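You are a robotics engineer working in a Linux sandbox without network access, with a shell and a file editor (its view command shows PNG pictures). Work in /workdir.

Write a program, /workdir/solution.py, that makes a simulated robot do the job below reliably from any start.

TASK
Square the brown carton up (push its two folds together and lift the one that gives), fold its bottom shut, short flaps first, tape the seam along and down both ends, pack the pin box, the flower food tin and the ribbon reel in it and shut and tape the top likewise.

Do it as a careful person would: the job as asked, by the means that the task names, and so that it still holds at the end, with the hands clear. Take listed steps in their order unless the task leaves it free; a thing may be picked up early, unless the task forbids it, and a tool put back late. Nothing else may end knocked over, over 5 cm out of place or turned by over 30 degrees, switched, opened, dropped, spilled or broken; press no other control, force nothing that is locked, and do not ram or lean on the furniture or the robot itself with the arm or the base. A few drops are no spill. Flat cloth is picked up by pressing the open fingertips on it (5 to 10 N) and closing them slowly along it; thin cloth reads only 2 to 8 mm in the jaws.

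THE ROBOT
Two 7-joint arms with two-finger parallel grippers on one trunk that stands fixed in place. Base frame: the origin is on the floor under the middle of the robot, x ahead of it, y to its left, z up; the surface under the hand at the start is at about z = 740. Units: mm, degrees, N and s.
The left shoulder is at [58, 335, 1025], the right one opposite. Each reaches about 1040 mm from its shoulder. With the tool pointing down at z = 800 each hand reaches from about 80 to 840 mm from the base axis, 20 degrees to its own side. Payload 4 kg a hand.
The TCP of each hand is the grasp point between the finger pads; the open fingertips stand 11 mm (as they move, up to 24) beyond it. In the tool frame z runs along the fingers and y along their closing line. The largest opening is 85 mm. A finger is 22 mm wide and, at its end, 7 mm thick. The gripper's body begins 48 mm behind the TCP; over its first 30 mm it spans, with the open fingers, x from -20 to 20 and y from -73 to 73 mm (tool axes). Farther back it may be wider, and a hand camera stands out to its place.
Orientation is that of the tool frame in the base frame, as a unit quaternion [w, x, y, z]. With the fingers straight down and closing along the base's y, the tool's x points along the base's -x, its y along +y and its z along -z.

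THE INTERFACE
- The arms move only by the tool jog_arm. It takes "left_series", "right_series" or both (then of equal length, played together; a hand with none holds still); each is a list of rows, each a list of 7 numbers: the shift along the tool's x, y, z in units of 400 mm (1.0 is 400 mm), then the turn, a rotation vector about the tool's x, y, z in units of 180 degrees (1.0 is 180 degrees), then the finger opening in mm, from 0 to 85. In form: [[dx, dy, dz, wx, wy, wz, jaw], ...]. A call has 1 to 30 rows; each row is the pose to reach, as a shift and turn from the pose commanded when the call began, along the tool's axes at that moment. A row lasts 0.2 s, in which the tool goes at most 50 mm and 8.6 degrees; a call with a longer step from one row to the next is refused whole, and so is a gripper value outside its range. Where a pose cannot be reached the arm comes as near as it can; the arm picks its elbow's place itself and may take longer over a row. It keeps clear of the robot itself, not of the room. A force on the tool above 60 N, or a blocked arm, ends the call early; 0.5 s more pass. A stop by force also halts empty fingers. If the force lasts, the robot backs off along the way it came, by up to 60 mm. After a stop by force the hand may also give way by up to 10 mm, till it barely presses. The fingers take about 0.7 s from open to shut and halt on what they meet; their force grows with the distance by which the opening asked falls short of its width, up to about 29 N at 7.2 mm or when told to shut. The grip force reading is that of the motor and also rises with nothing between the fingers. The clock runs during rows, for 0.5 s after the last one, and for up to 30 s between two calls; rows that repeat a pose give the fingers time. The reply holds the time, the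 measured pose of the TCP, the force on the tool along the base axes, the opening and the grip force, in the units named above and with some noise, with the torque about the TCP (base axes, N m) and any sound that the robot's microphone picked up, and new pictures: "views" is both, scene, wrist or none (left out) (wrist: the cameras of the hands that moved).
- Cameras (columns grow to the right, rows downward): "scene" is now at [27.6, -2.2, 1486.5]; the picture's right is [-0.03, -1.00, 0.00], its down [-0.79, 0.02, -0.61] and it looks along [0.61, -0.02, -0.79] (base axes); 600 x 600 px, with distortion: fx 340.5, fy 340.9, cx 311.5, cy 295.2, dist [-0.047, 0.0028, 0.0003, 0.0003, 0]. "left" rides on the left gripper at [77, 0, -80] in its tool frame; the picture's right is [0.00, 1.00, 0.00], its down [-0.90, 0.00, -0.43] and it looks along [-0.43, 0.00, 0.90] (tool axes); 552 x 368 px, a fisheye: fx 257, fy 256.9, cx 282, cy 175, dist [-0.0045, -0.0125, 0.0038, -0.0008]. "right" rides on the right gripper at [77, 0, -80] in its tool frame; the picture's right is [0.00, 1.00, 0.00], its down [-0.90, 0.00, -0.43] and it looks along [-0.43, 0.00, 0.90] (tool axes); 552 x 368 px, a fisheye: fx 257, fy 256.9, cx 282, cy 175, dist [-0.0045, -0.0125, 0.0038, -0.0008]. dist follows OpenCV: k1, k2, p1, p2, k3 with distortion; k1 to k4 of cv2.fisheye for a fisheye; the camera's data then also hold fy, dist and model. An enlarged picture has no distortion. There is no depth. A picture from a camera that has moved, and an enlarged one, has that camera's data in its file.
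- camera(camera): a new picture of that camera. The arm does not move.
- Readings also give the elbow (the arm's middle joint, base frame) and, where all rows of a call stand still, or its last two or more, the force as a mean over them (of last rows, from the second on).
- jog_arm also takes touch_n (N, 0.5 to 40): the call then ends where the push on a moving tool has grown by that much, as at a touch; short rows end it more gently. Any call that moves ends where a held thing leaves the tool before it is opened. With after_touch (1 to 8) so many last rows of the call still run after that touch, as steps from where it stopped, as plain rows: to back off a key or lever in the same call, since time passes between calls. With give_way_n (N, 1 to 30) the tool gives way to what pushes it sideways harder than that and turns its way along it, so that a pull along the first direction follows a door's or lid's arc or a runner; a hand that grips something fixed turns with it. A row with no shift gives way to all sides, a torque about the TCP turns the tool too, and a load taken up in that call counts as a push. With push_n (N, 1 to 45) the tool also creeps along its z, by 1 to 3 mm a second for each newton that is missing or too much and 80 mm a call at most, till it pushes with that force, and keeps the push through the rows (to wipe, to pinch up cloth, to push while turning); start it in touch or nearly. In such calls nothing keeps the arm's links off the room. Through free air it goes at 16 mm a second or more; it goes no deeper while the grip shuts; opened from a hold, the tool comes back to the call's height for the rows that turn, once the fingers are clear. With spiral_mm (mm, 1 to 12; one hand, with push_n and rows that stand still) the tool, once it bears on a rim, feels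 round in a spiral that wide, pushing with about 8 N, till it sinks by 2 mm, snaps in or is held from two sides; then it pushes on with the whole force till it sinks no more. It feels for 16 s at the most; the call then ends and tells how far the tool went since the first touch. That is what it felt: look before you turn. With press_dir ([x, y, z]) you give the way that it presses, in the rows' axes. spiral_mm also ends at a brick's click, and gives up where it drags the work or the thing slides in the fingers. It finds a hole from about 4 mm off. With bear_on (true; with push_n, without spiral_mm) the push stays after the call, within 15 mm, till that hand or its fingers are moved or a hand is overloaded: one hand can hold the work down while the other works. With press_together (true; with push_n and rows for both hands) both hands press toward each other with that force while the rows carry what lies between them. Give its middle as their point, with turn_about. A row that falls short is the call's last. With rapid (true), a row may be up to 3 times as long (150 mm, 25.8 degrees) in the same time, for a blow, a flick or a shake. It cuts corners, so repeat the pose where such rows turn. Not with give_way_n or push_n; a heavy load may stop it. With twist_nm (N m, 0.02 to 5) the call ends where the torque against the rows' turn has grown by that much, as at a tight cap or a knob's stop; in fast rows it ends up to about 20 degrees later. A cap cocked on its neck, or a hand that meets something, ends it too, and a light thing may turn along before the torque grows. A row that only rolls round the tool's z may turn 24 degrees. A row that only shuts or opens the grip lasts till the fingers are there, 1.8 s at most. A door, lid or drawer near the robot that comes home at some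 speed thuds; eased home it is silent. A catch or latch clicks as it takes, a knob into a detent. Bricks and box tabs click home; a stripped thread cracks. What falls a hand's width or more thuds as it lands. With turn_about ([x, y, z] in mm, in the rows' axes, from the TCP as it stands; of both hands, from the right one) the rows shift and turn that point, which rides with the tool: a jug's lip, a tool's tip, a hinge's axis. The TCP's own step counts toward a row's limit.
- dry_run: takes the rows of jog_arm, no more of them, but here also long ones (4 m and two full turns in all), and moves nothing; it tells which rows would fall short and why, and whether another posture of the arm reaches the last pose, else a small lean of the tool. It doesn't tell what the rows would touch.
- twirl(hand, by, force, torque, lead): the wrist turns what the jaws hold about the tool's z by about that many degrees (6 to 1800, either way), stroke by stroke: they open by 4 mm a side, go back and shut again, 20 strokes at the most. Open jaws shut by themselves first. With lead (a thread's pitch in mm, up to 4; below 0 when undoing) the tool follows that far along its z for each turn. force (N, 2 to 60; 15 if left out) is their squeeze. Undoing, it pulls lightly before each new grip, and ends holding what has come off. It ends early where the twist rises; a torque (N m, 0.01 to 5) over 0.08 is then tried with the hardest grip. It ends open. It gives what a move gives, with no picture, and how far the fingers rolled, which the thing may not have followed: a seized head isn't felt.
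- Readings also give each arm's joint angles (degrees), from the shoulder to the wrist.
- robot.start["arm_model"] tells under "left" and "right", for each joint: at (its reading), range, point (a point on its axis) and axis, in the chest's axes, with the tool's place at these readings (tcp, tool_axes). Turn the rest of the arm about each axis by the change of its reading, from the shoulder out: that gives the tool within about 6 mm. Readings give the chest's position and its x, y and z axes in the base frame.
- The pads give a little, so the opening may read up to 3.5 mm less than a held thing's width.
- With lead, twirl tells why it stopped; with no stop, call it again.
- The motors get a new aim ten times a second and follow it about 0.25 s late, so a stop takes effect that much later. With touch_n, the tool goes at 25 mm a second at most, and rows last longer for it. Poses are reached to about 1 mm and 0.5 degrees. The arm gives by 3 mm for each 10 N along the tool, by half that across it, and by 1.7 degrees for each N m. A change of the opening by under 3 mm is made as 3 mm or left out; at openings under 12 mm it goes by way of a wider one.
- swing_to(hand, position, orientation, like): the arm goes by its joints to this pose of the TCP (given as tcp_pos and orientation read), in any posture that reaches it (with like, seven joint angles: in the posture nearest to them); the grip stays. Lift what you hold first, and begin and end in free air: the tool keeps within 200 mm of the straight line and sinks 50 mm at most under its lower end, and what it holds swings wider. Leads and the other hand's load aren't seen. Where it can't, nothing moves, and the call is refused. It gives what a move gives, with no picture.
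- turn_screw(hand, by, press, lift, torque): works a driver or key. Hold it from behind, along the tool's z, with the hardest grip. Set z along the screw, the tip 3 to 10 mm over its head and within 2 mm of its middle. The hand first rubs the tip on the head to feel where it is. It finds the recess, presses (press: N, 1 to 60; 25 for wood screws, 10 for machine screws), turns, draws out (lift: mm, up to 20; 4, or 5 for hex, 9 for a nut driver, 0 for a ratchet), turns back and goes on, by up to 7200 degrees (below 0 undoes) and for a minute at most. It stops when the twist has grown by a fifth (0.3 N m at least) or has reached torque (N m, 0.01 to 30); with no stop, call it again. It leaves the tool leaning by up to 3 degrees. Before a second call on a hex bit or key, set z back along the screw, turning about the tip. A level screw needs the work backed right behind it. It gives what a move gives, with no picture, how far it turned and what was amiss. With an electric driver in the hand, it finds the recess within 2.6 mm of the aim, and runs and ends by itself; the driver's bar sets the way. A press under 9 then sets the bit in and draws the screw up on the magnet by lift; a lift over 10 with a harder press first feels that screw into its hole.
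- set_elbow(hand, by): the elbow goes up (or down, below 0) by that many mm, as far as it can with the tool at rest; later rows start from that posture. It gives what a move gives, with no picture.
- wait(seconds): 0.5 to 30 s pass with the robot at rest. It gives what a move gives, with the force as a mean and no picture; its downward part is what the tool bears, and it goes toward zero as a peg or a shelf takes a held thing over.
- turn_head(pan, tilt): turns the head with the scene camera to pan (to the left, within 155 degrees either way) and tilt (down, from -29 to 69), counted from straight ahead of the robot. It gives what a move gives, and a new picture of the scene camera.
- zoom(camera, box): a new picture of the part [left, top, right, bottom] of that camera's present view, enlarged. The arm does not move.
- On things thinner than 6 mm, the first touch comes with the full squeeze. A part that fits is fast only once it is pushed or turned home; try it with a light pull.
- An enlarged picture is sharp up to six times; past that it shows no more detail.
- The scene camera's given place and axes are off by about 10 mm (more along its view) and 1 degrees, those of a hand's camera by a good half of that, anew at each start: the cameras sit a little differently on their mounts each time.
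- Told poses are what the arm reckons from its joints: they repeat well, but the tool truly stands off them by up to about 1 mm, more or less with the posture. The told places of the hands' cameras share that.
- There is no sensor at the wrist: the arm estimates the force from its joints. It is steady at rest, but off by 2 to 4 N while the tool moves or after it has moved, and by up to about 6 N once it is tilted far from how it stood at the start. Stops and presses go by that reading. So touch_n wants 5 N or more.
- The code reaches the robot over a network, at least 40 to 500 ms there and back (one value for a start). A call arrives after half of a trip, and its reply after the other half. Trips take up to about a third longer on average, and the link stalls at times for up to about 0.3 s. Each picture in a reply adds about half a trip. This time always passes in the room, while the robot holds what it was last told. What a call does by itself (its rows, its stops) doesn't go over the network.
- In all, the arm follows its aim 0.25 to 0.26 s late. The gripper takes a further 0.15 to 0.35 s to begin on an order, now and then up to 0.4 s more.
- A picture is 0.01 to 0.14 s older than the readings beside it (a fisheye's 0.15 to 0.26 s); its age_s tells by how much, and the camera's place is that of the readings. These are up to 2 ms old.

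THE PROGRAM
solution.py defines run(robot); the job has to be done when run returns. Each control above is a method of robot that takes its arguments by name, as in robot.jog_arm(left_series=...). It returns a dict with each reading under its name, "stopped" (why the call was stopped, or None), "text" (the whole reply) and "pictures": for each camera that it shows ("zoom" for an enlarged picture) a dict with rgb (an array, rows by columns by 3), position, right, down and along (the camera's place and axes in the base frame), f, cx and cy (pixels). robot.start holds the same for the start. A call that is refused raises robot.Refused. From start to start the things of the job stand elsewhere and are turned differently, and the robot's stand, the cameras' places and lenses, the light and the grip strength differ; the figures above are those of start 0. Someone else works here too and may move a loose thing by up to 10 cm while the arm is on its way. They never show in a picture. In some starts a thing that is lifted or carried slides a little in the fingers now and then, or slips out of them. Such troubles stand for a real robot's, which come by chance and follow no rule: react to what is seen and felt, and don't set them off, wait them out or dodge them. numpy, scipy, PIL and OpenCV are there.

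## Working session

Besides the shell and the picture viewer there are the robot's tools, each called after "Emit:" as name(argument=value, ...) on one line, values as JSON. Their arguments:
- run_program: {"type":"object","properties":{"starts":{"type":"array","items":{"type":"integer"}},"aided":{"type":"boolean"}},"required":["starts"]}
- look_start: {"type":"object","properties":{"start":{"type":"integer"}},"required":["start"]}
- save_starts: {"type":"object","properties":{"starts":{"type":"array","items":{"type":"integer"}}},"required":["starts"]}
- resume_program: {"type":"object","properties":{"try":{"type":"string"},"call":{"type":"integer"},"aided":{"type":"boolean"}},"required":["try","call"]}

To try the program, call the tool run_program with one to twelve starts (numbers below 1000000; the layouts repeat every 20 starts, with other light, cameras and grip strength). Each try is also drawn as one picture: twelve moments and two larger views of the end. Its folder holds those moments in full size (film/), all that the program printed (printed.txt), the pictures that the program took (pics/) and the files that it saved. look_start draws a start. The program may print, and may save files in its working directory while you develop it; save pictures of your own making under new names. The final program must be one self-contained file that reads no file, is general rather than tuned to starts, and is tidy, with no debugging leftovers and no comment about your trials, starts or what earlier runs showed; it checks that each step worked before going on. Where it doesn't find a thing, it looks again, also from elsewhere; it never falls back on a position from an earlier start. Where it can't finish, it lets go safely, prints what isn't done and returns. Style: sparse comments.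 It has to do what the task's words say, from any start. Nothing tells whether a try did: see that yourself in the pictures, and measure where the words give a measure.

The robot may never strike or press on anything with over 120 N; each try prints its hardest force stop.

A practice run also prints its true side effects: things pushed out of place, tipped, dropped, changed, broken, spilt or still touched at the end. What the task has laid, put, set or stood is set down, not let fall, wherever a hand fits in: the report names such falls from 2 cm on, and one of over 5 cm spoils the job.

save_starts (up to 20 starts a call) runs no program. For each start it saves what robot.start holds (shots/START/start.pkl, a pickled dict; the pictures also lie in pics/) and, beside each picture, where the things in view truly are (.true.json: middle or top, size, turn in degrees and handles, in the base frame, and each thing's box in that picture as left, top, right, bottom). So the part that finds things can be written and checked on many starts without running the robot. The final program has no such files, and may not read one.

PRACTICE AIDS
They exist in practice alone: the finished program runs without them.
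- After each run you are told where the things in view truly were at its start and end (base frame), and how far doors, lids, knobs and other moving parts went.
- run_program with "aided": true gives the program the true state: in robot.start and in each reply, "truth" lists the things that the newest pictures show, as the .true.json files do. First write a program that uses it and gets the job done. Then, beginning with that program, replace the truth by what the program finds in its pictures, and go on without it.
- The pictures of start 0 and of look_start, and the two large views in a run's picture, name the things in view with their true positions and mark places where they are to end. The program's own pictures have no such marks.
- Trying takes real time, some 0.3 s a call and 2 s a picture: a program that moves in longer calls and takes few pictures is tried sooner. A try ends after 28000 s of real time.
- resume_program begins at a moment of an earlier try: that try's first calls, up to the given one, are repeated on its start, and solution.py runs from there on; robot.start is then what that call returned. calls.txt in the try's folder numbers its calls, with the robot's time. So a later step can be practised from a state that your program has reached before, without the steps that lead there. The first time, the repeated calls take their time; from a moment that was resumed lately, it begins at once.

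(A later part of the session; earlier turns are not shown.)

```bash
cd /workdir; sed -n 1,420p dev/parts/f_job.py
```

```text
# ---------------------------------------------------------------- the job

SEAM_YAW = -170
TAIL = 49
FOUND = 0.4
TRIES = 4


class Job:
    def __init__(self, robot):
        self.arms, self.eyes = Arms(robot), Eyes(robot)
        self.carton, self.gun, self.leaflet, self.goods = Carton(), tape_gun(), leaflet(), goods()
        self.troubles = Failed, robot.Refused
        self.edge = self.spot = None
        self.put_back = {}
        self.gun_in_hand = None

    # ---- looking

    def loose(self):
        return [self.gun] + [thing for thing in self.goods if not thing.packed]

    def around(self, thing):
        return np.vstack([other.posts() for other in (self.carton, self.leaflet, *self.loose()) if other is not thing])

    def park(self):
        self.arms.fly({hand: Pose(vec(430, -60 + side * 400, 1060), down(side * 180), self.arms.aim[hand].jaw)
                       for hand, side in SIDE.items()})

    def calibrate(self):
        eye, views = np.array(self.eyes.scene['position']), []
        for x, z in ((440, 1100), (580, 880), (400, 880)):
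            goals = {}
            for hand, side in SIDE.items():
                p = vec(x, -110 + side * 150, z)
                back = unit(eye - p)
                goals[hand] = Pose(p, frame(np.cross(back, np.cross(-side * Y, back)), back), CALIBRATION_JAW)
            self.arms.fly(goals, hold=2)
            views.append((self.eyes.shot(vec(x, -110, z), 270), [self.arms.pose(hand) for hand in SIDE]))
        if self.eyes.calibrate(views) > 2.5:
            raise Failed('the camera does not agree with the hands')

    def survey(self):
        self.park()
        picture = self.eyes.overview()
        line = picture.fit(TABLE_EDGE, Place(vec(370, -130, TABLE), np.eye(3)), 130, 8)
        self.edge = line.p[0] - (line.p[1] + 130) * line.R[0, 1] / line.R[1, 1]
        starts = [Place(vec(x, y, self.leaflet.place.p[2]), np.eye(3)) for x in (700, 830) for y in (-250, -50)]
        self.leaflet.place = picture.best(self.leaflet.model, [
            picture.fit(self.leaflet.model, start, 110, 20, finest=1) for start in starts])
        for thing in [self.carton] + self.loose():
            self.find(thing, picture)

    def find(self, thing, picture):
        """Search the overview for a thing and, failing that, the hands' views of the table."""
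        for hand, y in ((None, 0), ('left', 120), ('left', -130), ('right', -420)):
            if hand:
                self.arms.fly({hand: Pose(vec(520, y, 1150), down(SIDE[hand] * 180), 85)})
                picture = self.eyes.look_from(hand)
                self.park()
            place = picture.best(thing.model, [picture.search(thing, rest) for rest in thing.rests()])
            if picture.score(thing.model, place) > FOUND:
                thing.place = place
                self.locate(thing)
                return
        raise Failed(f'the {thing.name} is not to be seen')

    def locate(self, thing):
        """Measure a thing's place anew; it may have been moved. Returns the picture."""
        for _ in range(3):
            before = thing.middle()
            picture = self.eyes.look(before, thing.radius() + 50)
            place = picture.best(thing.model, [picture.fit(thing.model, thing.place, reach, min(turn, thing.symmetry))
                                               for reach, turn in ((14, 5), (110, 35))])
            if picture.score(thing.model, place) < FOUND:
                break
            thing.place = place
            if norm(thing.middle() - before) < 45:
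                if thing is self.carton and thing.skew < 10:
                    self.tell_ends(picture)
                return picture
        raise Failed(f'the {thing.name} is not where it was')

    def tell_ends(self, picture):
        """The slots between the upper flaps of the flat carton lie off its middle, toward the short wall."""
        carton = self.carton
        slots = np.array([(HALF_D - HALF_U, end * h, 4) for end in (BOTTOM, TOP) for h in range(60, 115, 5)])
        shade = picture.rgb.sum(2)
        lines = [np.array([carton.middle() + (slots + X * k) @ (R @ carton.place.R).T for k in range(-5, 6)])
                 for R in (np.eye(3), rot(Z, 180))]
        this_way, other_way = (np.ptp(np.log(picture.sample(shade, line) + 0.01).mean(1)) for line in lines)
        if other_way > this_way:
            turned_round = Place(carton.place.p + carton.place.R[:, 0] * 2 * HALF_D, rot(Z, 180) @ carton.place.R)
            carton.place = picture.fit(carton.model, turned_round, 14, 5)

    def measure_skew(self, picture, angles):
        carton = self.carton
        fits = {}
        for skew in angles:
            model = carton_model(skew, carton.folds)
            place = picture.fit(model, carton.place, 10, 2, finest=0.7)
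            fits[skew] = picture.score(model, place), place
        carton.skew = max(fits, key=lambda skew: fits[skew][0])
        carton.place = fits[carton.skew][1]
        carton.reshape()

    def measure_folds(self, picture, end, flaps):
        carton = self.carton
        for i in flaps:
            scores = {}
            for carton.folds[end][i] in range(0, 100, 3):
                scores[carton.folds[end][i]] = picture.score(carton_model(carton.skew, carton.folds), carton.place)
            carton.folds[end][i] = max(scores, key=scores.get)
        carton.reshape()
        carton.place = picture.fit(carton.model, carton.place, 5, 2)
        return [carton.folds[end][i] for i in flaps]

    def approach(self, thing, hover):
        """Bring the hands over a thing and look again from there."""
        for _ in range(3):
            before = thing.place
            self.arms.fly(hover())
            self.locate(thing)
            if norm(thing.place.p - before.p) + 100 * norm(rotvec(before.R.T @ thing.place.R)) < 15:
                return
            self.arms.shift({hand: Z * 60 for hand in hover()})
        raise Failed(f'the {thing.name} does not stay in place')

    def stand_by(self, **yaws):
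        """Both hands beside and above the carton, pointing down, at these yaws or as they are."""
        middle = at_height(self.carton.middle(), max(self.carton.place.p[2] + 150, 960))
        self.arms.fly({hand: Pose(middle + Y * side * 270,
                                  down(yaws.get(hand, tilt_and_yaw(hand, self.arms.aim[hand].R)[1])),
                                  self.arms.aim[hand].jaw) for hand, side in SIDE.items()})

    # ---- squaring up

    def arrange(self):
        """Drag the flat carton under two fingertips till its folds face the hands, with room for them."""
        for _ in range(9):
            start = vec(*self.carton.middle()[:2], heading(self.carton.place.R[:, 0]))
            fixed = np.vstack([self.leaflet.posts()[:21], self.gun.posts()])
            route = drag_route(start, fixed, [thing.posts() for thing in self.goods], self.edge)
            thing = max(self.goods, key=lambda thing: hindrance(route, thing.posts()))
            if hindrance(route, thing.posts()) > 0:
                self.set_aside(thing, route)
            elif len(route) > 1:
                self.drag(route[np.maximum.accumulate(abs(route[:, 2] - start[2])) <= 60])
            else:
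                return
            self.park()
            picture = self.eyes.overview()
            self.locate(self.carton)
            for thing in self.loose():
                thing.place = picture.fit(thing.model, thing.place, 70, min(thing.symmetry, 25))
        raise Failed('there is no room at the folds')

    def set_aside(self, thing, route):
        self.pick(thing)
        shift = free_spot(thing, route, self.around(thing), self.edge)
        self.put_back['left'] = shifted(self.put_back['left'], shift)
        self.arms.shift({'left': Z * 60})
        self.set_down('left', 70)
        thing.place = Place(thing.place.p + shift, thing.place.R)

    def drag(self, route):
        def spots(stage, bearing):
            u, h = 135 * cos(bearing), 92 * sin(bearing)
            return {hand: vec(*stage[:2], TABLE + np.interp(side * u, (-HALF_U - HALF_D, -30), (7, 12)))
                    + rot(Z, stage[2]) @ vec(u, h, 0) * side for hand, side in SIDE.items()}

        def merit(bearing):
            pairs = np.array([list(spots(stage, bearing).values()) for stage in route])
            return (pairs[:, 0, 1] - pairs[:, 1, 1]).min() - 4 * excess(pairs[..., 0], self.edge + 30, 680).max()

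        def hands(stage, lift):
            return {hand: touching(leaning(-Y * SIDE[hand], 12, Y * SIDE[hand]), 0, spot + Z * lift, Z)
                    for hand, spot in spots(stage, bearing).items()}

        bearing = max(range(0, 360, 10), key=merit)
        before = self.carton.middle()
        self.stand_by(left=270, right=-270)
        self.arms.fly(hands(route[0], 70))
        self.locate(self.carton)
        if norm(self.carton.middle() - before) > 20:
            return
        self.arms.together([hands(route[0], 6)])
        self.arms.together([hands(route[0], -4)], step=4, hold=1)
        route[1:-1] = (route[:-2] + route[1:-1] + route[2:]) / 3
        lag = route[-1] - route[-2]
        beyond = route[-1] + 6 * lag / norm(lag * (1, 1, 2))
        self.arms.together([hands(stage, -4) for stage in (*route[1:], beyond)], step=14, hold=1)
        self.arms.together([hands(route[-1], 10), hands(route[-1], 120)])
        R = rot(Z, route[-1][2])
        self.carton.place = Place(vec(*route[-1][:2], self.carton.place.p[2]) - R[:, 0] * HALF_D, R)

    def at_fold(self, side, along, height, lean):
        """A hand with the inner edges of its fingertips at a line across the lying carton."""
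        p, R = self.carton.place
        outward = -side * R[:, 0]
        hand = leaning(-outward, lean, outward)
        return Pose(at_height(p, TABLE + height) + R[:, 0] * along - hand @ vec(-11, 0, tip_length(70)), hand, 70)

    def opening(self, skew):
        """The hands at the folds as the carton opens, pressing less the further it is open."""
        press = np.interp(skew, (10, 20, 30, 45, 90), (18, 13, 9, 6, 4))
        lean = np.interp(skew, (25, 75), (8, 27))
        behind = HALF_U + np.interp(skew, (10, 60, 90), (0, 2, 4))
        height = BOARD + 2 * HALF_D * sin(skew) - np.interp(skew, (30, 75), (0, 7))
        return {'left': self.at_fold(1, press - behind, 22 * sin(lean) + 0.7, lean),
                'right': self.at_fold(-1, HALF_U + 2 * HALF_D * cos(skew) + 4 * sin(skew) - press, height, 15)}

    def push_folds(self, rise):
        """Push the folds together and lift the right one. Returns whether it gave."""
        arms, carton = self.arms, self.carton

        def hands(press, lift):
            return {'left': self.at_fold(1, press - HALF_U, 3.3 + lift, 8),
                    'right': self.at_fold(-1, HALF_U + 2 * HALF_D * cos(carton.skew) - press,
                                          2 * HALF_D * sin(carton.skew) + rise + lift, 15)}

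        def span():
            left, right = (arms.pose(hand).p + arms.pose(hand).R @ vec(-11, 0, tip_length(70)) for hand in SIDE)
            return norm(left - right)

        def squeeze():
            return (arms.force('left') - arms.force('right')) @ Y

        self.approach(carton, lambda: hands(-9, 75))
        arms.together([hands(-9, 55)])
        if arms.together([hands(-8, 10)], step=5, touch_n=10):
            raise Failed('something is in the way of the fingers')
        arms.together([hands(-8, 0)], step=5)
        arms.together([hands(18, 0)], step=5, hold=2)
        if squeeze() < 20:
            raise Failed('the folds are not between the hands')
        flat = span()
        lifted = [self.opening(carton.skew + k) for k in (6, 10, 15)]
        arms.together(lifted, step=3, hold=2)
        if 300 < span() < flat - 2 and squeeze() > 12:
            return True
        arms.together(lifted[::-1] + [hands(4, 0), hands(-9, 0), hands(-9, 75)], step=8)
        return False

    def open_up(self):
        arms, carton = self.arms, self.carton
        self.stand_by(left=270, right=-270)
        if not any(self.push_folds(rise) for rise in (4.6, 6.1, 3.1)):
            raise Failed('the folds do not give')
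        arms.together([self.opening(skew) for skew in range(carton.skew + 20, 90, 5)], step=8, turn=3, hold=1)
        u = carton.place.R[:, 0]
        arms.move({'right': [shifted(self.opening(skew)['right'], u * 12) for skew in range(80, 29, -10)]}, step=15)
        arms.shift({'right': u * 50 + Z * 130})
        carton.skew = 38
        self.measure_skew(self.eyes.look(carton.middle(), 230), range(2, 66, 3))
        if carton.skew < 25:
            raise Failed('the carton fell flat again')

    def on_corner(self, skew, sink=0, upright=0, back=0):
        """The right hand with a finger on each wall of the upper right corner or, upright, on the upper one alone."""
        p, R = self.carton.place
        u, half = R[:, 0], min(skew, 90) / 2
        spot = at_height(p, TABLE + 7.7 - sink) + u * (HALF_U - 35) + 2 * HALF_D * (u * cos(skew) + Z * sin(skew))
        lean = (90 - half) * (1 - upright)
        hand = leaning(-u, lean, R[:, 1])
        jaw = 2 * (35 * sin(half) + 3.9 * cos(half))
        return Pose(spot + (u * cos(lean) - Z * sin(lean)) * jaw / 2 - hand[:, 2] * (tip_length(jaw) + back), hand, jaw)

    def bend_over(self):
        """The folds spring back, so they are bent well past square and brought back."""
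        arms, carton = self.arms, self.carton
        u = carton.place.R[:, 0]
        backstop = self.opening(90)['left']
        if norm(arms.aim['left'].p - backstop.p) > 15:
            self.stand_by(left=270, right=-180)
            arms.fly({'left': shifted(backstop, Z * 90 - u * 15)})
            arms.move({'left': [shifted(backstop, -u * 12), shifted(backstop, -u * 4)]}, step=12)
        arms.fly({'right': shifted(self.on_corner(carton.skew, back=55), Z * 70)})
        arms.move({'right': [self.on_corner(carton.skew, back=45)]})
        arms.move({'right': [self.on_corner(skew, np.interp(skew, (70, 92), (0, 8)))
                             for skew in np.linspace(carton.skew, 92, 19)]}, step=8)
        arms.move({'right': [self.on_corner(92, 8 - 2 * k, k) for k in np.linspace(0.1, 1, 10)]}, hold=2)
        arms.move({'left': [shifted(arms.aim['left'], Z * 10 - u * 15), shifted(arms.aim['left'], Z * 190 - u * 110)]})
        arms.move({'right': [self.on_corner(skew, 6, 1) for skew in range(95, 138, 3)]}, hold=6)
        arms.move({'right': [self.on_corner(skew, 4, 1) for skew in range(135, 89, -5)]}, hold=1)
        arms.move({'right': [self.on_corner(90, -10, 1), self.on_corner(90, -70, 1)]}, step=20)
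        self.stand_by(left=90, right=-90)
        carton.skew = 89
        carton.reshape()
        self.measure_skew(self.locate(carton), (*range(35, 80, 5), *range(80, 98, 2)))

    def square(self):
        if self.carton.skew < 10:
            self.arrange()
        if self.carton.skew < 25:
            self.open_up()
        for _ in range(2):
            self.bend_over()
            if abs(self.carton.skew - 90) < 5:
                return
        if abs(self.carton.skew - 90) > 9:
            raise Failed('the carton does not stay square')

    # ---- turning the carton

    def roll(self):
        """Tip the carton a quarter turn away from the robot between both hands, and set it on the work spot."""
        arms, carton = self.arms, self.carton
        axis = np.argmax(abs(carton.place.R[1]))
        if axis == 1:
            raise Failed('the carton lies with its ends toward the hands')
        off_middle = 25 if abs(carton.place.R[2, 2]) > 0.9 else 0
        half = (HALF_U if axis == 0 else HALF_D) + BOARD + 0.2

        def hands(middle, across, degrees, gap):
            up = rot(across, degrees - 45) @ Z
            grip = middle + rot(across, degrees) @ Z * off_middle
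            poses = {}
            for hand, side in SIDE.items():
                R = frame(-side * across * cos(40) - up * sin(40), up)
                poses[hand] = Pose(grip + side * across * (half + gap) - R @ vec(11, 0, tip_length(60)), R, 60)
            return poses

        def across():
            return toward(carton.place.R[:, axis], Y)

        self.spot = work_spot(np.vstack([thing.posts() for thing in self.loose()]), self.edge,
                              self.leaflet.posts()[:, 0].min() - 10)
        self.stand_by(left=90, right=-90)
        self.approach(carton, lambda: hands(carton.place.p + Z * 60, across(), 0, 70))
        start, first = carton.place.p, across()
        depths = [carton.extent(rot(first, -degrees) @ -Z) for degrees in range(0, 91, 10)]
        carry, goal = TABLE + max(depths) + 11, at_height(self.spot, TABLE + depths[-1])
        arms.together([hands(start, first, 0, 25)])
        free = arms.force('left') - arms.force('right')
        arms.together([hands(start, first, 0, -4.5)], step=6, hold=2)
        if (arms.force('left') - arms.force('right') - free) @ first < 5:
            arms.together([hands(start, first, 0, -7)], step=6, hold=2)
            half -= 2.5
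        arms.together([hands(at_height(start, carry), first, 0, -4.5)], step=15)
        arms.together([hands(at_height(start + (goal - start) * k, carry), unit(first + (Y - first) * k), 90 * k, -4.5)
                       for k in (1 / 3, 2 / 3, 1)], step=20, turn=6)
        arms.together([hands(goal + Z * 10, Y, 90, -4.5)], step=15)
        arms.together([hands(goal, Y, 90, -4.5)], step=4, hold=1)
        arms.together([hands(goal, Y, 90, 10)], step=4)
        arms.together([hands(goal, Y, 90, 30), hands(goal + Z * 60, Y, 90, 70)])
        carton.place = Place(goal, rot(Y, 90) @ rot(Z, 90 - heading(first)) @ carton.place.R)
        self.stand_by(left=90, right=-90)
        self.locate(carton)

    def turn_up(self, end):
        for _ in range(3):
            if self.carton.place.R[2, 1] * end < 0.9:
                self.roll()

    def swivel(self, by):
        """Turn the standing carton on the table by a pinch on a long flap."""
        arms, carton = self.arms, self.carton
        flap = toward(carton.place.R[:, 2], rot(Z, -by / 2) @ vec(-1, -1, 0))
        yaw = min((wrap(heading(flap) + k, -180) for k in (90, -90)), key=lambda yaw: abs(yaw + by / 2 + 200))

        def pinch(share, lift=0, jaw=0):
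            p, R = carton.place
            out = rot(Z, by * share) @ toward(R[:, 2], flap)
            point = p + (at_height(self.spot, p[2]) - p) * share + out * (HALF_D + BOARD / 2)
            along = toward(np.cross(Z, out), direction(yaw + by * share))
            return Pose(point + Z * (HINGE['long'] + FLAP - 8 + lift), frame(-Z, -along), jaw)

        self.stand_by(right=yaw)
        arms.move({'right': [shifted(arms.aim['right'], Z * max(0, pinch(0, 70).p[2] - arms.aim['right'].p[2]))]})
        self.approach(carton, lambda: {'right': pinch(0, 70, 40)})
        if arms.move({'right': [pinch(0, 40, 40), pinch(0, 0, 40)]}, step=10, touch_n=10):
            raise Failed('the fingers met the flap')
        if not 1.5 < arms.grip('right', 0) < 9:
            raise Failed('the flap is not between the fingers')
        arms.move({'right': [pinch(share) for share in np.linspace(0, 1, 15)[1:]]}, step=20)
        arms.grip('right', 40)
        arms.move({'right': [pinch(1, 70, 40)]})
        arms.shift({'right': -Y * 150})
        carton.place = Place(at_height(self.spot, carton.place.p[2]), rot(Z, by) @ carton.place.R)

    def face(self, yaw):
        """Turn the carton till its seam runs at this yaw."""
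        for _ in range(3):
            by = (yaw - heading(self.carton.place.R[:, 0]) + 90) % 180 - 90
            if abs(by) < 9 and norm((self.carton.place.p - self.spot)[:2]) < 25:
                return
            if abs(by) > 60 and (by > 0) != (abs(cos(yaw)) > 0.7):
                by -= 180 * np.sign(by)
            self.swivel(by)
            self.stand_by()
            self.locate(self.carton)
        raise Failed('the carton does not turn')

    # ---- flaps

    def on_flap(self, kind, outward, fold, off, radius, R):
        """Shut fingertips on the outside of a flap of the upper end."""
        hinge = self.carton.place.p + Z * HINGE[kind] + outward * (HALF_U if kind == 'short' else HALF_D)
        normal = outward * cos(fold) + Z * sin(fold)
        return touching(R, 0, hinge + (Z * cos(fold) - outward * sin(fold)) * radius + normal * (BOARD + off), normal)

    def fold_short(self, end):
        """The short flaps spring back too, so they are pushed deep into the carton."""
        arms, carton = self.arms, self.carton

        def hands(fold, off=0, lift=0):
            poses = {}
            for hand, side in SIDE.items():
                outward = toward(carton.place.R[:, 0], Y * side)
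                R = leaning(-outward, np.interp(fold, (100, 150), (15, 10)), outward)
                poses[hand] = shifted(self.on_flap('short', outward, fold, off, 48, R), Z * lift)
            return poses

        self.turn_up(end)
        self.face(-90)
        for deepest in (165, 168):
            self.stand_by(left=270, right=-270)
            self.approach(carton, lambda: hands(0, 45, 50))
            arms.together([hands(0, 20)])
```

```bash
cd /workdir; sed -n 420,900p dev/parts/f_job.py
```

```text
            arms.together([hands(0, 20)])
            arms.together([hands(fold) for fold in np.linspace(0, deepest, 21)], step=10, hold=3)
            arms.together([hands(fold) for fold in range(deepest - 10, 60, -10)], step=12)
            arms.together([hands(60, 0, 90)])
            self.stand_by()
            carton.folds[end][1::2] = 85, 85
            carton.reshape()
            folds = self.measure_folds(self.locate(carton), end, (1, 3))
            if min(folds) >= 80:
                return
        if min(folds) < 75:
            raise Failed('the short flaps do not stay down')

    def fold_long(self, end):
        arms, carton = self.arms, self.carton

        def hands(fold, off=0, lift=0):
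            poses = {}
            for hand, side in SIDE.items():
                outward = toward(carton.place.R[:, 2], Y * side)
                pose = self.on_flap('long', outward, fold, off, np.interp(fold, (0, 90), (56, 46)),
                                    leaning(-outward, 42, Z))
                poses[hand] = shifted(pose, Z * lift)
            return poses

        self.face(SEAM_YAW)
        self.stand_by(left=100, right=-80)
        self.approach(carton, lambda: hands(0, 70, 30))
        arms.together([hands(0, 15)])
        arms.together([hands(fold) for fold in range(0, 101, 5)], step=6, hold=2)
        arms.together([hands(fold) for fold in range(90, 30, -10)], step=10)
        arms.together([hands(30, 50, 20)])
        self.stand_by()
        carton.folds[end][::2] = 47, 47
        carton.reshape()
        if min(self.measure_folds(self.locate(carton), end, (0, 2))) < 33:
            raise Failed('the long flaps are not folded')

    # ---- taping

    def take_gun(self):
        arms, gun = self.arms, self.gun

        def grasp(lift):
            return Pose(gun.place.p + gun.place.R @ GUN_GRIP + Z * lift, frame(-Z, gun.place.R[:, 0]), 50)

        self.stand_by(right=-180)
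        self.approach(gun, lambda: {'right': grasp(130)})
        arms.move({'right': [grasp(65)]})
        if arms.move({'right': [grasp(0)]}, step=5, touch_n=10):
            raise Failed('the fingers met the tape gun')
        if not 18 < arms.grip('right', 0) < 27:
            raise Failed('the tape gun is not in the fingers')
        arms.carrying.add('right')
        self.put_back.setdefault('right', grasp(2))
        arms.shift({'right': Z * 270}, step=30)

    def set_down(self, hand, above=240):
        """Put what the hand took back where it lay."""
        arms, goal = self.arms, self.put_back[hand]
        arms.fly({hand: shifted(goal, Z * above)._replace(jaw=0)})
        arms.move({hand: [shifted(goal, Z * above / 2)._replace(jaw=0)]})
        arms.move({hand: [shifted(goal, Z * 10)._replace(jaw=0)]}, step=12)
        arms.carrying.discard(hand)
        arms.move({hand: [goal._replace(jaw=0)]}, step=5, hold=1)
        arms.grip(hand, goal.jaw)
        del self.put_back[hand]
        arms.shift({hand: Z * 130})

    @staticmethod
    def gun_attitude(seam, pitch):
        """Hanging nose down in the seam's plane; pitch swings the nose along the seam."""
        return frame(np.cross(Z, seam), seam * sin(pitch) - Z * cos(pitch))

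    def right_gun(self):
        """The gun droops in the jaws. Swing it against a left fingertip till it hangs square to the hand."""
        arms = self.arms
        seam, middle = direction(SEAM_YAW), vec(430, -150, 1200)
        right = np.cross(Z, seam)

        def swung(degrees):
            return rot(Y, -degrees) @ np.diag([1., -1, -1])

        def hand(degrees):
            return Pose(middle, self.gun_attitude(seam, 0) @ swung(degrees).T, 0)

        R = leaning(right, 80, Z)
        stop = Pose(middle - Z * 95 - seam * 12 - right * (GUN_HEIGHT + 2) - R[:, 2] * tip_length(0), R, 0)
        arms.fly({'right': Pose(vec(450, -350, 1130), down(heading(right) - 180), 0),
                  'left': shifted(stop, -right * 150)})
        arms.move({'right': [hand(45)], 'left': [shifted(stop, -right * 60)]})
        arms.move({'left': [stop]})
        arms.move({'right': [hand(-17)]}, turn=4, hold=2)
        arms.move({'left': [shifted(stop, -right * 160)]})
        self.gun_in_hand = Place(-swung(-16) @ GUN_GRIP, swung(-16))

    def measure_gun(self):
        """Measure how the gun sits in the jaws. Returns by how much it is swung, in degrees."""
        tool, held = self.arms.pose('right'), self.gun_in_hand
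        guess = Place(tool.p + tool.R @ held.p, tool.R @ held.R)
        picture = self.eyes.look(guess.p, 190)
        place = picture.fit(GUN, guess, 24, 20, tool.R[:, [2, 0, 1]])
        if picture.score(GUN, place) < FOUND:
            raise Failed('the tape gun does not sit in the jaws as it should')
        self.gun_in_hand = Place((place.p - tool.p) @ tool.R, tool.R.T @ place.R)
        return np.degrees(np.arctan2(self.gun_in_hand.R[2, 0], self.gun_in_hand.R[0, 0]))

    def on_lid(self, along, height):
        return self.carton.place.p + self.carton.seam() * along + Z * (HINGE['long'] + BOARD / 2 + height)

    def roller_at(self, along, height, pitch):
        held = self.gun_in_hand
        R = self.gun_attitude(self.carton.seam(), pitch) @ held.R.T
        return Pose(self.on_lid(along, height) - R @ (held.p + held.R @ ROLLER), R, 0)

    def run_roller(self, *stations, step=4):
        self.arms.move({'right': [self.roller_at(*station) for station in stations]}, step=step, turn=3, hold=2)

    def hold_lid(self, along, R):
        """Press both long flaps down with the left hand, a finger on either side of the seam."""
        def hand(height):
            return touching(R, 56, self.on_lid(along, height), Z)

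        self.arms.fly({'left': shifted(hand(90), Y * 150)})
        self.arms.move({'left': [hand(90), hand(55)]})
        self.arms.move({'left': [hand(-10.5)]}, step=6, hold=1)

    def leave_lid(self):
        pose = self.arms.aim['left']
        self.arms.move({'left': [shifted(pose, Z * 45), shifted(pose, Z * 70 + Y * 190)]}, step=25)

    def tape_far_end(self, right):
        """Feel for the far wall by the torque on the hand and roll up it. Returns the roller's station."""
        arms, wall = self.arms, -HALF_U - BOARD - ROLLER_RADIUS
        for torque in (1.1, 1.4):
            self.run_roller((wall - 12, -TAIL, 5), step=10)
            free, along = arms.moment('right') @ right, wall + 5
            for _ in range(5):
                self.run_roller((along, -TAIL, 5))
                missing = torque - (arms.moment('right') @ right - free)
                if missing < 0.1:
                    break
                along += min(4, missing / 0.1)
            arms.heard.clear()
            self.run_roller((along, -30, 5), (along, -14, 2))
            if 'rip' in arms.heard:
                return along
            self.run_roller((wall - 12, -14, 5))
        raise Failed('the tape does not take on the far end')

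    def tape_near_end(self):
        """Round the edge without catching on it, then roll down the near wall under a steady push."""
        arms, wall = self.arms, HALF_U + BOARD + ROLLER_RADIUS
        self.run_roller((wall - 7, 7, -54), (wall - 2, 2, -62), (wall, -6, -72), (wall - 1, -16, -76))
        inward = (-self.carton.seam() @ arms.aim['right'].R).tolist()
        heights = [-16] * 5 + [*np.linspace(-19, 2 - TAIL, 12)] + [2 - TAIL] * 5
        arms.play({'right': [self.roller_at(wall - 1, height, -76) for height in heights]}, push_n=8, press_dir=inward)
        arms.forget_aims()

    def lay_tape(self):
        arms, seam = self.arms, self.carton.seam()
        right, end = np.cross(Z, seam), HALF_U + BOARD
        self.run_roller((-end - 35, -TAIL, 5), step=30)
        free = arms.force('right')
        self.hold_lid(25, leaning(-seam, 15, seam))
        along = self.tape_far_end(right)

        height = ROLLER_RADIUS - 3.5
        self.run_roller((along - 2, -3, -8), (along, 5, -12), (along / 2 - 46, height + 1, -15), step=3)
        for along, pitch in ((-88, -18), (-72, -20), (-52, -20), (-15, -24), (22, -30), (58, -38), (90, -46)):
            self.run_roller((along, height, pitch), step=6)
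            height += np.clip(((arms.force('right') - free) @ Z - 8) / 4.5, -2, 4)
            if along == -52:
                self.leave_lid()
        self.hold_lid(-30, leaning(right, 25, -right))

        self.run_roller((end - 3, height, -49))
        self.tape_near_end()

        arms.heard.clear()
        self.run_roller((end + 27, -TAIL, -70), (end + 57, -10, -58), (end + 72, 40, -50), step=9)
        if 'snap' not in arms.heard:
            self.run_roller((end + 80, 120, -45), step=12)
        self.leave_lid()

    def shows_tape(self, picture, stations):
        """Whether the card along this line differs from that on both sides of it as tape does."""
        right = np.cross(Z, self.carton.seam())
        line = np.array([self.on_lid(*station) for station in stations])
        middle, *flanks = (np.log(np.median(picture.sample(picture.rgb, np.array([
            line + right * offset for offset in offsets])), (0, 1)))
            for offsets in ((-12, -6, 6, 12), (36, 40, 44), (-36, -40, -44)))
        return min(norm(middle - flank) for flank in flanks) > 0.07

    def is_taped(self, end):
        carton = self.carton
        carton.folds[end] = [90] * 4
        carton.reshape()
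        picture = self.locate(carton)
        lines = [[(along, 0) for along in range(start, start + 60, 5)] for start in (-95, -30, 35)]
        lines.append([(HALF_U + BOARD, -depth) for depth in range(30, 42, 2)])
        shut = min(self.measure_folds(picture, end, (0, 2))) > 80
        return shut and all(self.shows_tape(picture, line) for line in lines)

    def tape(self, end):
        arms = self.arms
        self.take_gun()
        for _ in range(3):
            self.right_gun()
            self.locate(self.carton)
            arms.fly({'right': self.roller_at(-145, 95, 5)})
            if -26 < self.measure_gun() < -4:
                break
        else:
            raise Failed('the tape gun does not hang straight')
        self.lay_tape()
        arms.shift({'right': Z * 60 - Y * 170})
        self.set_down('right')
        self.stand_by(left=90)
        if not self.is_taped(end):
            raise Failed('the tape does not cover the seam')

    # ---- packing

    def pick(self, thing):
        """Take a thing with the left hand. Returns the hand's lean."""
        arms, stowing = self.arms, self.goods[thing]

        def grasp():
            return best_grasp(thing, stowing, self.around(thing))

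        self.locate(thing)
        self.approach(thing, lambda: {'left': shifted(grasp()[0], Z * 100)})
        pose, lean = grasp()
        arms.fly({'left': shifted(pose, Z * 55)})
        if arms.move({'left': [pose]}, step=5, touch_n=10):
            raise Failed(f'the fingers met the {thing.name}')
        if abs(arms.grip('left', 0) - stowing.width) > 6:
            raise Failed(f'the {thing.name} is not in the fingers')
        arms.carrying.add('left')
        self.put_back['left'] = shifted(pose, Z)
        arms.shift({'left': Z * 30}, step=10)
        return lean

    def pack(self, thing):
        arms, carton, stowing = self.arms, self.carton, self.goods[thing]
        if thing.packed:
            return
        self.face(180)
        self.park()
        lean = self.pick(thing)
        floor = TABLE + 2 * BOARD + 0.5

        def inside(station, lift, jaw=0):
            away = -carton.seam()
            point = at_height(carton.place.p, floor + GRASP_HEIGHT + lift) + away * station
            return holding(point, away * stowing.facing, lean, 0, jaw)

        above = inside(stowing.lower, 195)
        start = arms.aim['left']
        arms.move({'left': [start._replace(p=at_height(start.p + (above.p - start.p) * 0.1, above.p[2]))]}, step=30)
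        self.locate(carton)
        arms.fly({'left': inside(stowing.lower, 195)})
        arms.move({'left': [inside(stowing.lower, 160)]}, step=15)
        met = arms.move({'left': [inside(stowing.lower, 12)]}, step=5, touch_n=12)
        if met and arms.pose('left').p[2] > inside(0, 45).p[2]:
            arms.move({'left': [inside(stowing.lower, 195)]}, step=15)
            raise Failed(f'the {thing.name} does not go in')
        if not met:
            met = arms.move({'left': [inside(stowing.lower, 4), inside(stowing.slide, 3)]}, step=3, touch_n=8)
        if not met:
            arms.move({'left': [inside(stowing.slide, -1)]}, step=2, touch_n=6)
        arms.carrying.discard('left')
        arms.grip('left', stowing.width + 7)
        arms.shift({'left': Z * 45}, step=8)
        arms.move({'left': [inside(stowing.lower, 200, stowing.width + 7)]}, step=15)
        thing.place = Place(at_height(inside(stowing.slide, 0).p, floor + thing.height / 2), frame(Z, carton.seam()))
        picture = self.eyes.look_from('left')
        self.stand_by()
        if picture.score(thing.model, picture.fit(thing.model, thing.place, 25, min(thing.symmetry, 10))) < 0:
            raise Failed(f'the {thing.name} is not in the carton')
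        thing.packed = True

    # ---- the whole

    def let_go(self):
        """Take the hands away upward and put back whatever they carry."""
        arms = self.arms
        arms.forget_aims()
        for hand in SIDE:
            if hand not in arms.carrying and arms.grip(hand, arms.aim[hand].jaw) > arms.aim[hand].jaw + 1.5:
                arms.grip(hand, min(85, arms.pose(hand).jaw + 12))
        arms.move({hand: [shifted(pose, -pose.R[:, 2] * 12), shifted(pose, Z * max(20, 1060 - pose.p[2]))]
                   for hand, pose in arms.aim.items()}, step=20)
        arms.shift({hand: Y * max(0, 250 - side * (arms.aim[hand].p[1] + 130)) * side for hand, side in SIDE.items()})
        for hand in list(arms.carrying):
            self.set_down(hand)
        self.park()

    def take_stock(self):
        picture = self.eyes.overview()
        for thing in [self.carton] + self.loose():
            try:
                self.locate(thing)
            except Failed:
                self.find(thing, picture)

    def attempt(self, name, step, *arguments):
        for tries in range(TRIES):
            try:
                if tries:
                    self.let_go()
                if tries and self.edge:
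                    self.take_stock()
                step(*arguments)
                return True
            except self.troubles as trouble:
                print(f'Trying to {name}: {trouble}')
        return False

    def steps(self):
        def shut(end, name):
            return [(f'fold the short {name} flaps', self.fold_short, end),
                    (f'fold the long {name} flaps', self.fold_long, end), (f'tape the {name}', self.tape, end)]

        return [('calibrate the camera', self.calibrate), ('find the things', self.survey),
                ('square the carton up', self.square), ('stand it bottom up', self.turn_up, BOTTOM),
                *shut(BOTTOM, 'bottom'), ('turn it over', self.turn_up, TOP),
                *[(f'pack the {thing.name}', self.pack, thing) for thing in self.goods],
                *shut(TOP, 'top'), ('take the hands away', self.park)]


def run(robot):
    job = Job(robot)
    steps = job.steps()
    while steps and job.attempt(*steps[0]):
        steps.pop(0)
    if steps:
        job.attempt('let go', job.let_go)
        print('Not done:', '; '.join(step[0] for step in steps))
    else:
        print('Done: the carton is packed and taped shut.')
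```

```bash
cd /workdir; ls runs | tail -20; for d in runs/044*; do echo $d; grep -n "bend_over" $d/moves.txt | head -12 | cut -c1-260; done
```

```text
037_start0
037_start13
038_start0
038_start13
038_start16
038_start3
039_start0
039_start16
040_start0
041_start0
041_start13
041_start16
042_start0
043_start0
044_start1
044_start13
044_start16
044_start19
044_start5
044_start9
runs/044_start1
23:[86.2] bend_over:998>fly:611 | r15 [490 -362 908] F[2.2 1.5 1.7] M[-51 46 52] w28.8 q[-65 71 -53 87 -16 74 31]
24:[87.2] square:1018>bend_over:999 | r2 [490 -353 836] F[3.8 0.1 4.3] M[-78 56 61] w28.8 q[-63 78 -50 86 -12 69 35]
25:[93.2] square:1018>bend_over:1000 | (l F[2.1 6.7 1.9]) | r24 [494 -201 877] F[1.6 -10. 8.1] M[-19 38 50] w64.0 q[-42 50 -49 106 -16 40 16]
26:[95.1] square:1018>bend_over:1002 | r12 [494 -196 894] F[1.2 -1.5 3.4] M[-22 43 14] w53.7 q[-22 34 -35 104 -7 44 -4] !! stopped in row 6 (right hand): the held thing left the tool; the commanded pose is now the measured one
27:[97.3] square:1018>bend_over:1002 | r8 [495 -190 905] F[-3.5 -0.8 8. ] M[-11 -7 -5] w53.7 q[4 30 -20 96 12 56 -30]
28:[100.1] square:1018>bend_over:1003 | l7 [502 131 951] F[1.3 -1.2 -0.4] M[9 22 -16] w70.0 q[-19 32 -40 96 -7 51 -100] | (r F[-3.2 -0.8 7.8])
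29:[104.9] square:1018>bend_over:1004 | r21 [497 -94 864] F[-3.1 -3.7 12. ] M[1 -3 15] w57.6 q[17 38 -18 91 14 54 -41]
30:[106.0] square:1018>bend_over:1005 | r11 [496 -115 880] F[2.7 -1.1 1. ] M[32 39 2] w54.8 q[15 35 -18 92 13 55 -38] !! stopped in row 4 (right hand): the held thing left the tool; the commanded pose is now the measured one
31:[108.4] square:1018>bend_over:1005 | r9 [494 -195 907] F[1.8 -0.1 5.4] M[18 22 9] w55.2 q[4 29 -19 97 11 56 -28]
32:[109.8] square:1018>bend_over:1006 | r4 [494 -195 978] F[1. -0.9 -1. ] M[14 30 -9] w54.8 q[4 25 -19 90 9 67 -26]
35:[124.3] bend_over:996>fly:611 | l4 [499 10 851] F[1.3 1. 0.1] M[-6 42 -24] w70.0 q[-2 45 -38 97 4 33 -117]
36:[126.7] square:1018>bend_over:997 | l9 [498 0 760] F[1. 0. -0.3] M[14 18 -5] w70.0 q[2 55 -34 99 6 22 -116]
runs/044_start13
43:[136.7] bend_over:998>fly:611 | r15 [536 -274 901] F[-1.7 -3. 1.1] M[27 11 -18] w26.8 q[-60 79 -66 90 -7 58 19]
44:[137.9] square:1018>bend_over:999 | r2 [538 -262 834] F[-4.1 -0.3 13.3] M[-54 1 -34] w26.0 q[-58 85 -62 89 -5 55 24]
45:[144.6] square:1018>bend_over:1000 | (l F[1.1 9.8 3.2]) | r25 [548 -111 878] F[-5.5 -14.4 7.5] M[59 -32 -12] w64.4 q[-31 55 -54 99 -6 34 -3]
46:[147.0] square:1018>bend_over:1002 | r12 [547 -104 899] F[-1.5 -3. 2.8] M[33 -35 8] w55.2 q[-5 39 -33 90 4 48 -26] !! stopped in row 7 (right hand): the held thing left the tool; the commanded pose is now the measured one
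47:[149.2] square:1018>bend_over:1002 | r7 [548 -98 905] F[0.4 -2.6 5.6] M[53 -7 16] w56.0 q[13 40 -22 79 15 64 -40]
48:[151.4] square:1018>bend_over:1003 | l7 [562 220 951] F[0.5 -0.7 0.7] M[13 19 -14] w69.2 q[-32 44 -52 83 8 62 -100] | (r F[0.2 -3. 5.9])
49:[156.3] square:1018>bend_over:1004 | r21 [554 -2 865] F[-1.8 -5.8 14. ] M[36 -31 30] w56.0 q[24 49 -19 68 16 65 -47]
50:[159.2] square:1018>bend_over:1005 | r11 [546 -102 907] F[-2.9 0.4 6.1] M[39 -26 2] w54.4 q[13 39 -22 79 15 64 -39]
51:[160.8] square:1018>bend_over:1006 | r4 [547 -104 978] F[-0.2 -1. 0.2] M[41 -4 1] w54.0 q[13 36 -22 72 13 75 -38]
54:[176.3] bend_over:996>fly:611 | l4 [559 100 850] F[1.6 0.1 1.8] M[17 20 -11] w69.2 q[-18 54 -51 89 17 45 -114]
55:[178.8] square:1018>bend_over:997 | l9 [557 89 760] F[-0.6 -0.2 3.1] M[10 -10 -11] w69.2 q[-14 62 -45 91 21 35 -113]
56:[180.9] bend_over:998>fly:611 | r7 [538 -184 988] F[-1.8 -2.4 1. ] M[47 -13 4] w54.0 q[-38 39 -45 95 -26 55 12]
runs/044_start16
50:[131.3] bend_over:998>fly:611 | r15 [528 -265 908] F[-2.1 -1.5 6.1] M[-81 34 20] w28.8 q[-55 73 -57 87 -15 65 26]
51:[132.3] square:1018>bend_over:999 | r2 [528 -255 835] F[-2.4 -2.6 6.3] M[-63 42 15] w28.8 q[-53 80 -54 86 -13 61 31]
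52:[138.2] square:1018>bend_over:1000 | r24 [522 -103 876] F[-1.5 -9.4 6. ] M[15 2 31] w64.5 q[-28 52 -49 100 -14 37 8]
53:[140.1] square:1018>bend_over:1002 | r12 [522 -98 892] F[-1.3 -1. 1.3] M[-12 0 20] w54.8 q[-10 39 -34 96 -6 44 -10] !! stopped in row 5 (right hand): the held thing left the tool; the commanded pose is now the measured one
54:[142.4] square:1018>bend_over:1002 | r9 [522 -92 903] F[-0.6 -1. 0.7] M[2 -6 33] w55.6 q[17 37 -17 83 11 61 -34]
55:[144.6] square:1018>bend_over:1003 | l7 [508 225 951] F[2.6 1.5 -1.4] M[-57 42 -39] w70.3 q[-44 45 -69 97 18 56 -116]
56:[149.4] square:1018>bend_over:1004 | r21 [518 6 863] F[-2.7 -2.3 11.7] M[7 -20 22] w56.7 q[28 45 -15 75 12 61 -43]
57:[150.4] square:1018>bend_over:1005 | r11 [518 -15 877] F[-0.2 2.2 2.7] M[-15 -5 35] w54.8 q[26 43 -16 77 12 62 -41] !! stopped in row 3 (right hand): the held thing left the tool; the commanded pose is now the measured one
58:[153.0] square:1018>bend_over:1005 | r10 [521 -98 906] F[-0.9 3.6 5.6] M[-44 -14 57] w54.8 q[17 36 -16 84 10 61 -33]
59:[154.4] square:1018>bend_over:1006 | r4 [521 -98 978] F[0.1 0.3 -0.9] M[-16 -7 43] w54.4 q[17 32 -16 77 9 72 -32]
62:[169.5] bend_over:996>fly:611 | l4 [514 111 850] F[0.7 1.6 1.8] M[-27 32 -2] w70.3 q[-25 53 -60 101 31 39 -133]
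63:[171.9] square:1018>bend_over:997 | l9 [514 100 760] F[0.2 1.1 0. ] M[-34 22 -14] w70.3 q[-19 60 -50 103 37 27 -134]
runs/044_start19
30:[114.4] bend_over:998>fly:611 | r15 [524 -345 908] F[-0.9 0.5 -0.4] M[10 -5 -4] w28.5 q[-66 74 -58 88 -14 65 25]
31:[115.6] square:1018>bend_over:999 | r2 [525 -335 835] F[-0.8 1.3 0. ] M[-14 20 9] w28.5 q[-64 81 -56 87 -10 62 29]
32:[121.9] square:1018>bend_over:1000 | (l F[-0.7 7.4 0.5]) | r24 [544 -183 878] F[-1.2 -3.3 4.6] M[-8 -19 -22] w60.5 q[-39 52 -50 101 -13 36 7]
33:[123.8] square:1018>bend_over:1002 | r12 [543 -182 890] F[-1. -0.4 1. ] M[-27 9 -11] w55.8 q[-24 40 -38 98 -7 42 -8] !! stopped in row 4 (right hand): the held thing left the tool; the commanded pose is now the measured one
34:[126.5] square:1018>bend_over:1002 | r10 [544 -174 903] F[-0.7 0.1 2.7] M[-17 -2 -1] w56.6 q[6 36 -18 86 12 60 -35]
35:[128.8] square:1018>bend_over:1003 | l7 [581 143 951] F[0.1 -0.7 0. ] M[-1 13 -18] w69.8 q[-22 48 -54 76 12 64 -107]
36:[133.8] square:1018>bend_over:1004 | r21 [556 -77 863] F[-2.7 -1.2 10.5] M[3 4 8] w57.3 q[18 44 -16 78 13 60 -43]
37:[135.7] square:1018>bend_over:1005 | r11 [553 -99 880] F[-0.1 0.6 -0.3] M[-15 24 1] w55.8 q[16 42 -17 79 13 61 -41] !! stopped in row 4 (right hand): the held thing left the tool; the commanded pose is now the measured one
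38:[138.2] square:1018>bend_over:1005 | r9 [544 -180 906] F[0.2 0.9 3.7] M[2 17 22] w55.8 q[6 35 -17 86 11 60 -33]
39:[139.8] square:1018>bend_over:1006 | r4 [543 -180 978] F[0. 1.4 0.3] M[-25 10 -7] w55.8 q[6 31 -18 79 10 71 -32]
42:[155.7] bend_over:996>fly:611 | l4 [565 23 851] F[-0.7 -0.2 0.5] M[-14 -16 -22] w69.8 q[-8 57 -51 82 21 47 -121]
43:[159.0] square:1018>bend_over:997 | l9 [565 12 762] F[0.6 0.3 -0.2] M[-13 6 -25] w69.8 q[-5 64 -47 83 25 38 -121]
runs/044_start5
23:[81.5] bend_over:998>fly:611 | r15 [560 -371 908] F[1.9 0.9 -2.8] M[45 7 9] w27.9 q[-55 80 -61 64 -6 87 20]
24:[82.5] square:1018>bend_over:999 | r2 [559 -361 835] F[2.5 0.1 -1.1] M[16 -2 1] w27.9 q[-54 87 -60 63 -2 84 25]
25:[88.5] square:1018>bend_over:1000 | (l F[-0.3 7.4 1.4]) | r24 [548 -211 877] F[2.5 -10. 6.1] M[48 21 31] w61.9 q[-41 59 -56 90 1 52 6]
26:[90.6] square:1018>bend_over:1002 | r12 [547 -206 894] F[-0.1 0.2 -0.4] M[-9 -8 -3] w55.3 q[-28 45 -46 91 7 53 -8] !! stopped in row 5 (right hand): the held thing left the tool; the commanded pose is now the measured one
27:[93.0] square:1018>bend_over:1002 | r9 [547 -200 904] F[0.3 0.1 4.1] M[-2 -9 -2] w56.0 q[-4 38 -32 87 21 61 -28]
28:[94.9] square:1018>bend_over:1003 | l7 [520 119 950] F[-0.5 1.6 0. ] M[-22 6 7] w70.5 q[-19 34 -44 95 -2 48 -111]
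29:[99.7] square:1018>bend_over:1004 | r21 [538 -102 857] F[-0.9 0.4 -0.3] M[2 -22 13] w55.3 q[8 44 -30 84 24 58 -40]
30:[102.4] square:1018>bend_over:1005 | r11 [546 -204 904] F[0. -0.2 0.7] M[-2 9 11] w55.3 q[-4 37 -31 87 21 61 -27]
31:[103.8] square:1018>bend_over:1006 | r4 [546 -205 978] F[0.9 0.3 -0.5] M[-11 18 15] w55.3 q[-6 33 -34 80 19 73 -25]
34:[119.6] bend_over:996>fly:611 | l4 [527 56 850] F[-1.2 0.6 -1.1] M[-6 -11 22] w70.5 q[-10 47 -42 97 8 34 -119]
35:[121.9] square:1018>bend_over:997 | l9 [527 45 760] F[-0.9 0.8 0.3] M[-5 -1 7] w70.5 q[-5 56 -37 99 12 23 -119]
36:[124.6] bend_over:998>fly:611 | r10 [554 -327 921] F[3.1 1.9 -0.2] M[14 21 42] w31.2 q[-53 71 -52 74 -16 79 26]
runs/044_start9
36:[104.9] bend_over:998>fly:611 | r15 [468 -290 909] F[0.7 2.6 -0.3] M[6 -13 21] w28.9 q[-67 72 -59 101 -14 58 28]
37:[105.9] square:1018>bend_over:999 | r2 [468 -281 835] F[-0.6 2.9 -1.2] M[14 -11 19] w28.9 q[-64 79 -54 100 -11 54 33]
38:[112.0] square:1018>bend_over:1000 | (l F[1.6 10.6 2. ]) | r24 [476 -127 879] F[-0.7 -3.7 8.8] M[-14 -35 5] w58.1 q[-36 48 -52 113 -18 28 10]
39:[113.7] square:1018>bend_over:1002 | r12 [475 -124 890] F[-1.7 0. 0.9] M[-11 -30 -1] w54.4 q[-19 35 -39 109 -13 35 -5] !! stopped in row 4 (right hand): the held thing left the tool; the commanded pose is now the measured one
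40:[116.3] square:1018>bend_over:1002 | r10 [476 -120 903] F[-2.2 -1.8 3.3] M[4 -27 17] w55.1 q[16 31 -16 95 10 55 -38]
41:[118.5] square:1018>bend_over:1003 | l7 [488 200 950] F[0.7 0.8 -1.2] M[-9 16 -7] w70.3 q[-36 36 -54 99 3 53 -101]
42:[123.3] square:1018>bend_over:1004 | r21 [480 -22 857] F[-2.6 1. 0.6] M[-9 -45 8] w54.0 q[28 40 -14 87 12 54 -48]
43:[126.1] square:1018>bend_over:1005 | r11 [474 -124 903] F[-0.8 1.5 -0.3] M[-33 -19 14] w54.0 q[16 30 -16 96 9 55 -37]
44:[127.5] square:1018>bend_over:1006 | r4 [474 -124 977] F[-1.1 2. 0.3] M[-30 -6 13] w54.0 q[15 25 -16 88 7 67 -35]
```

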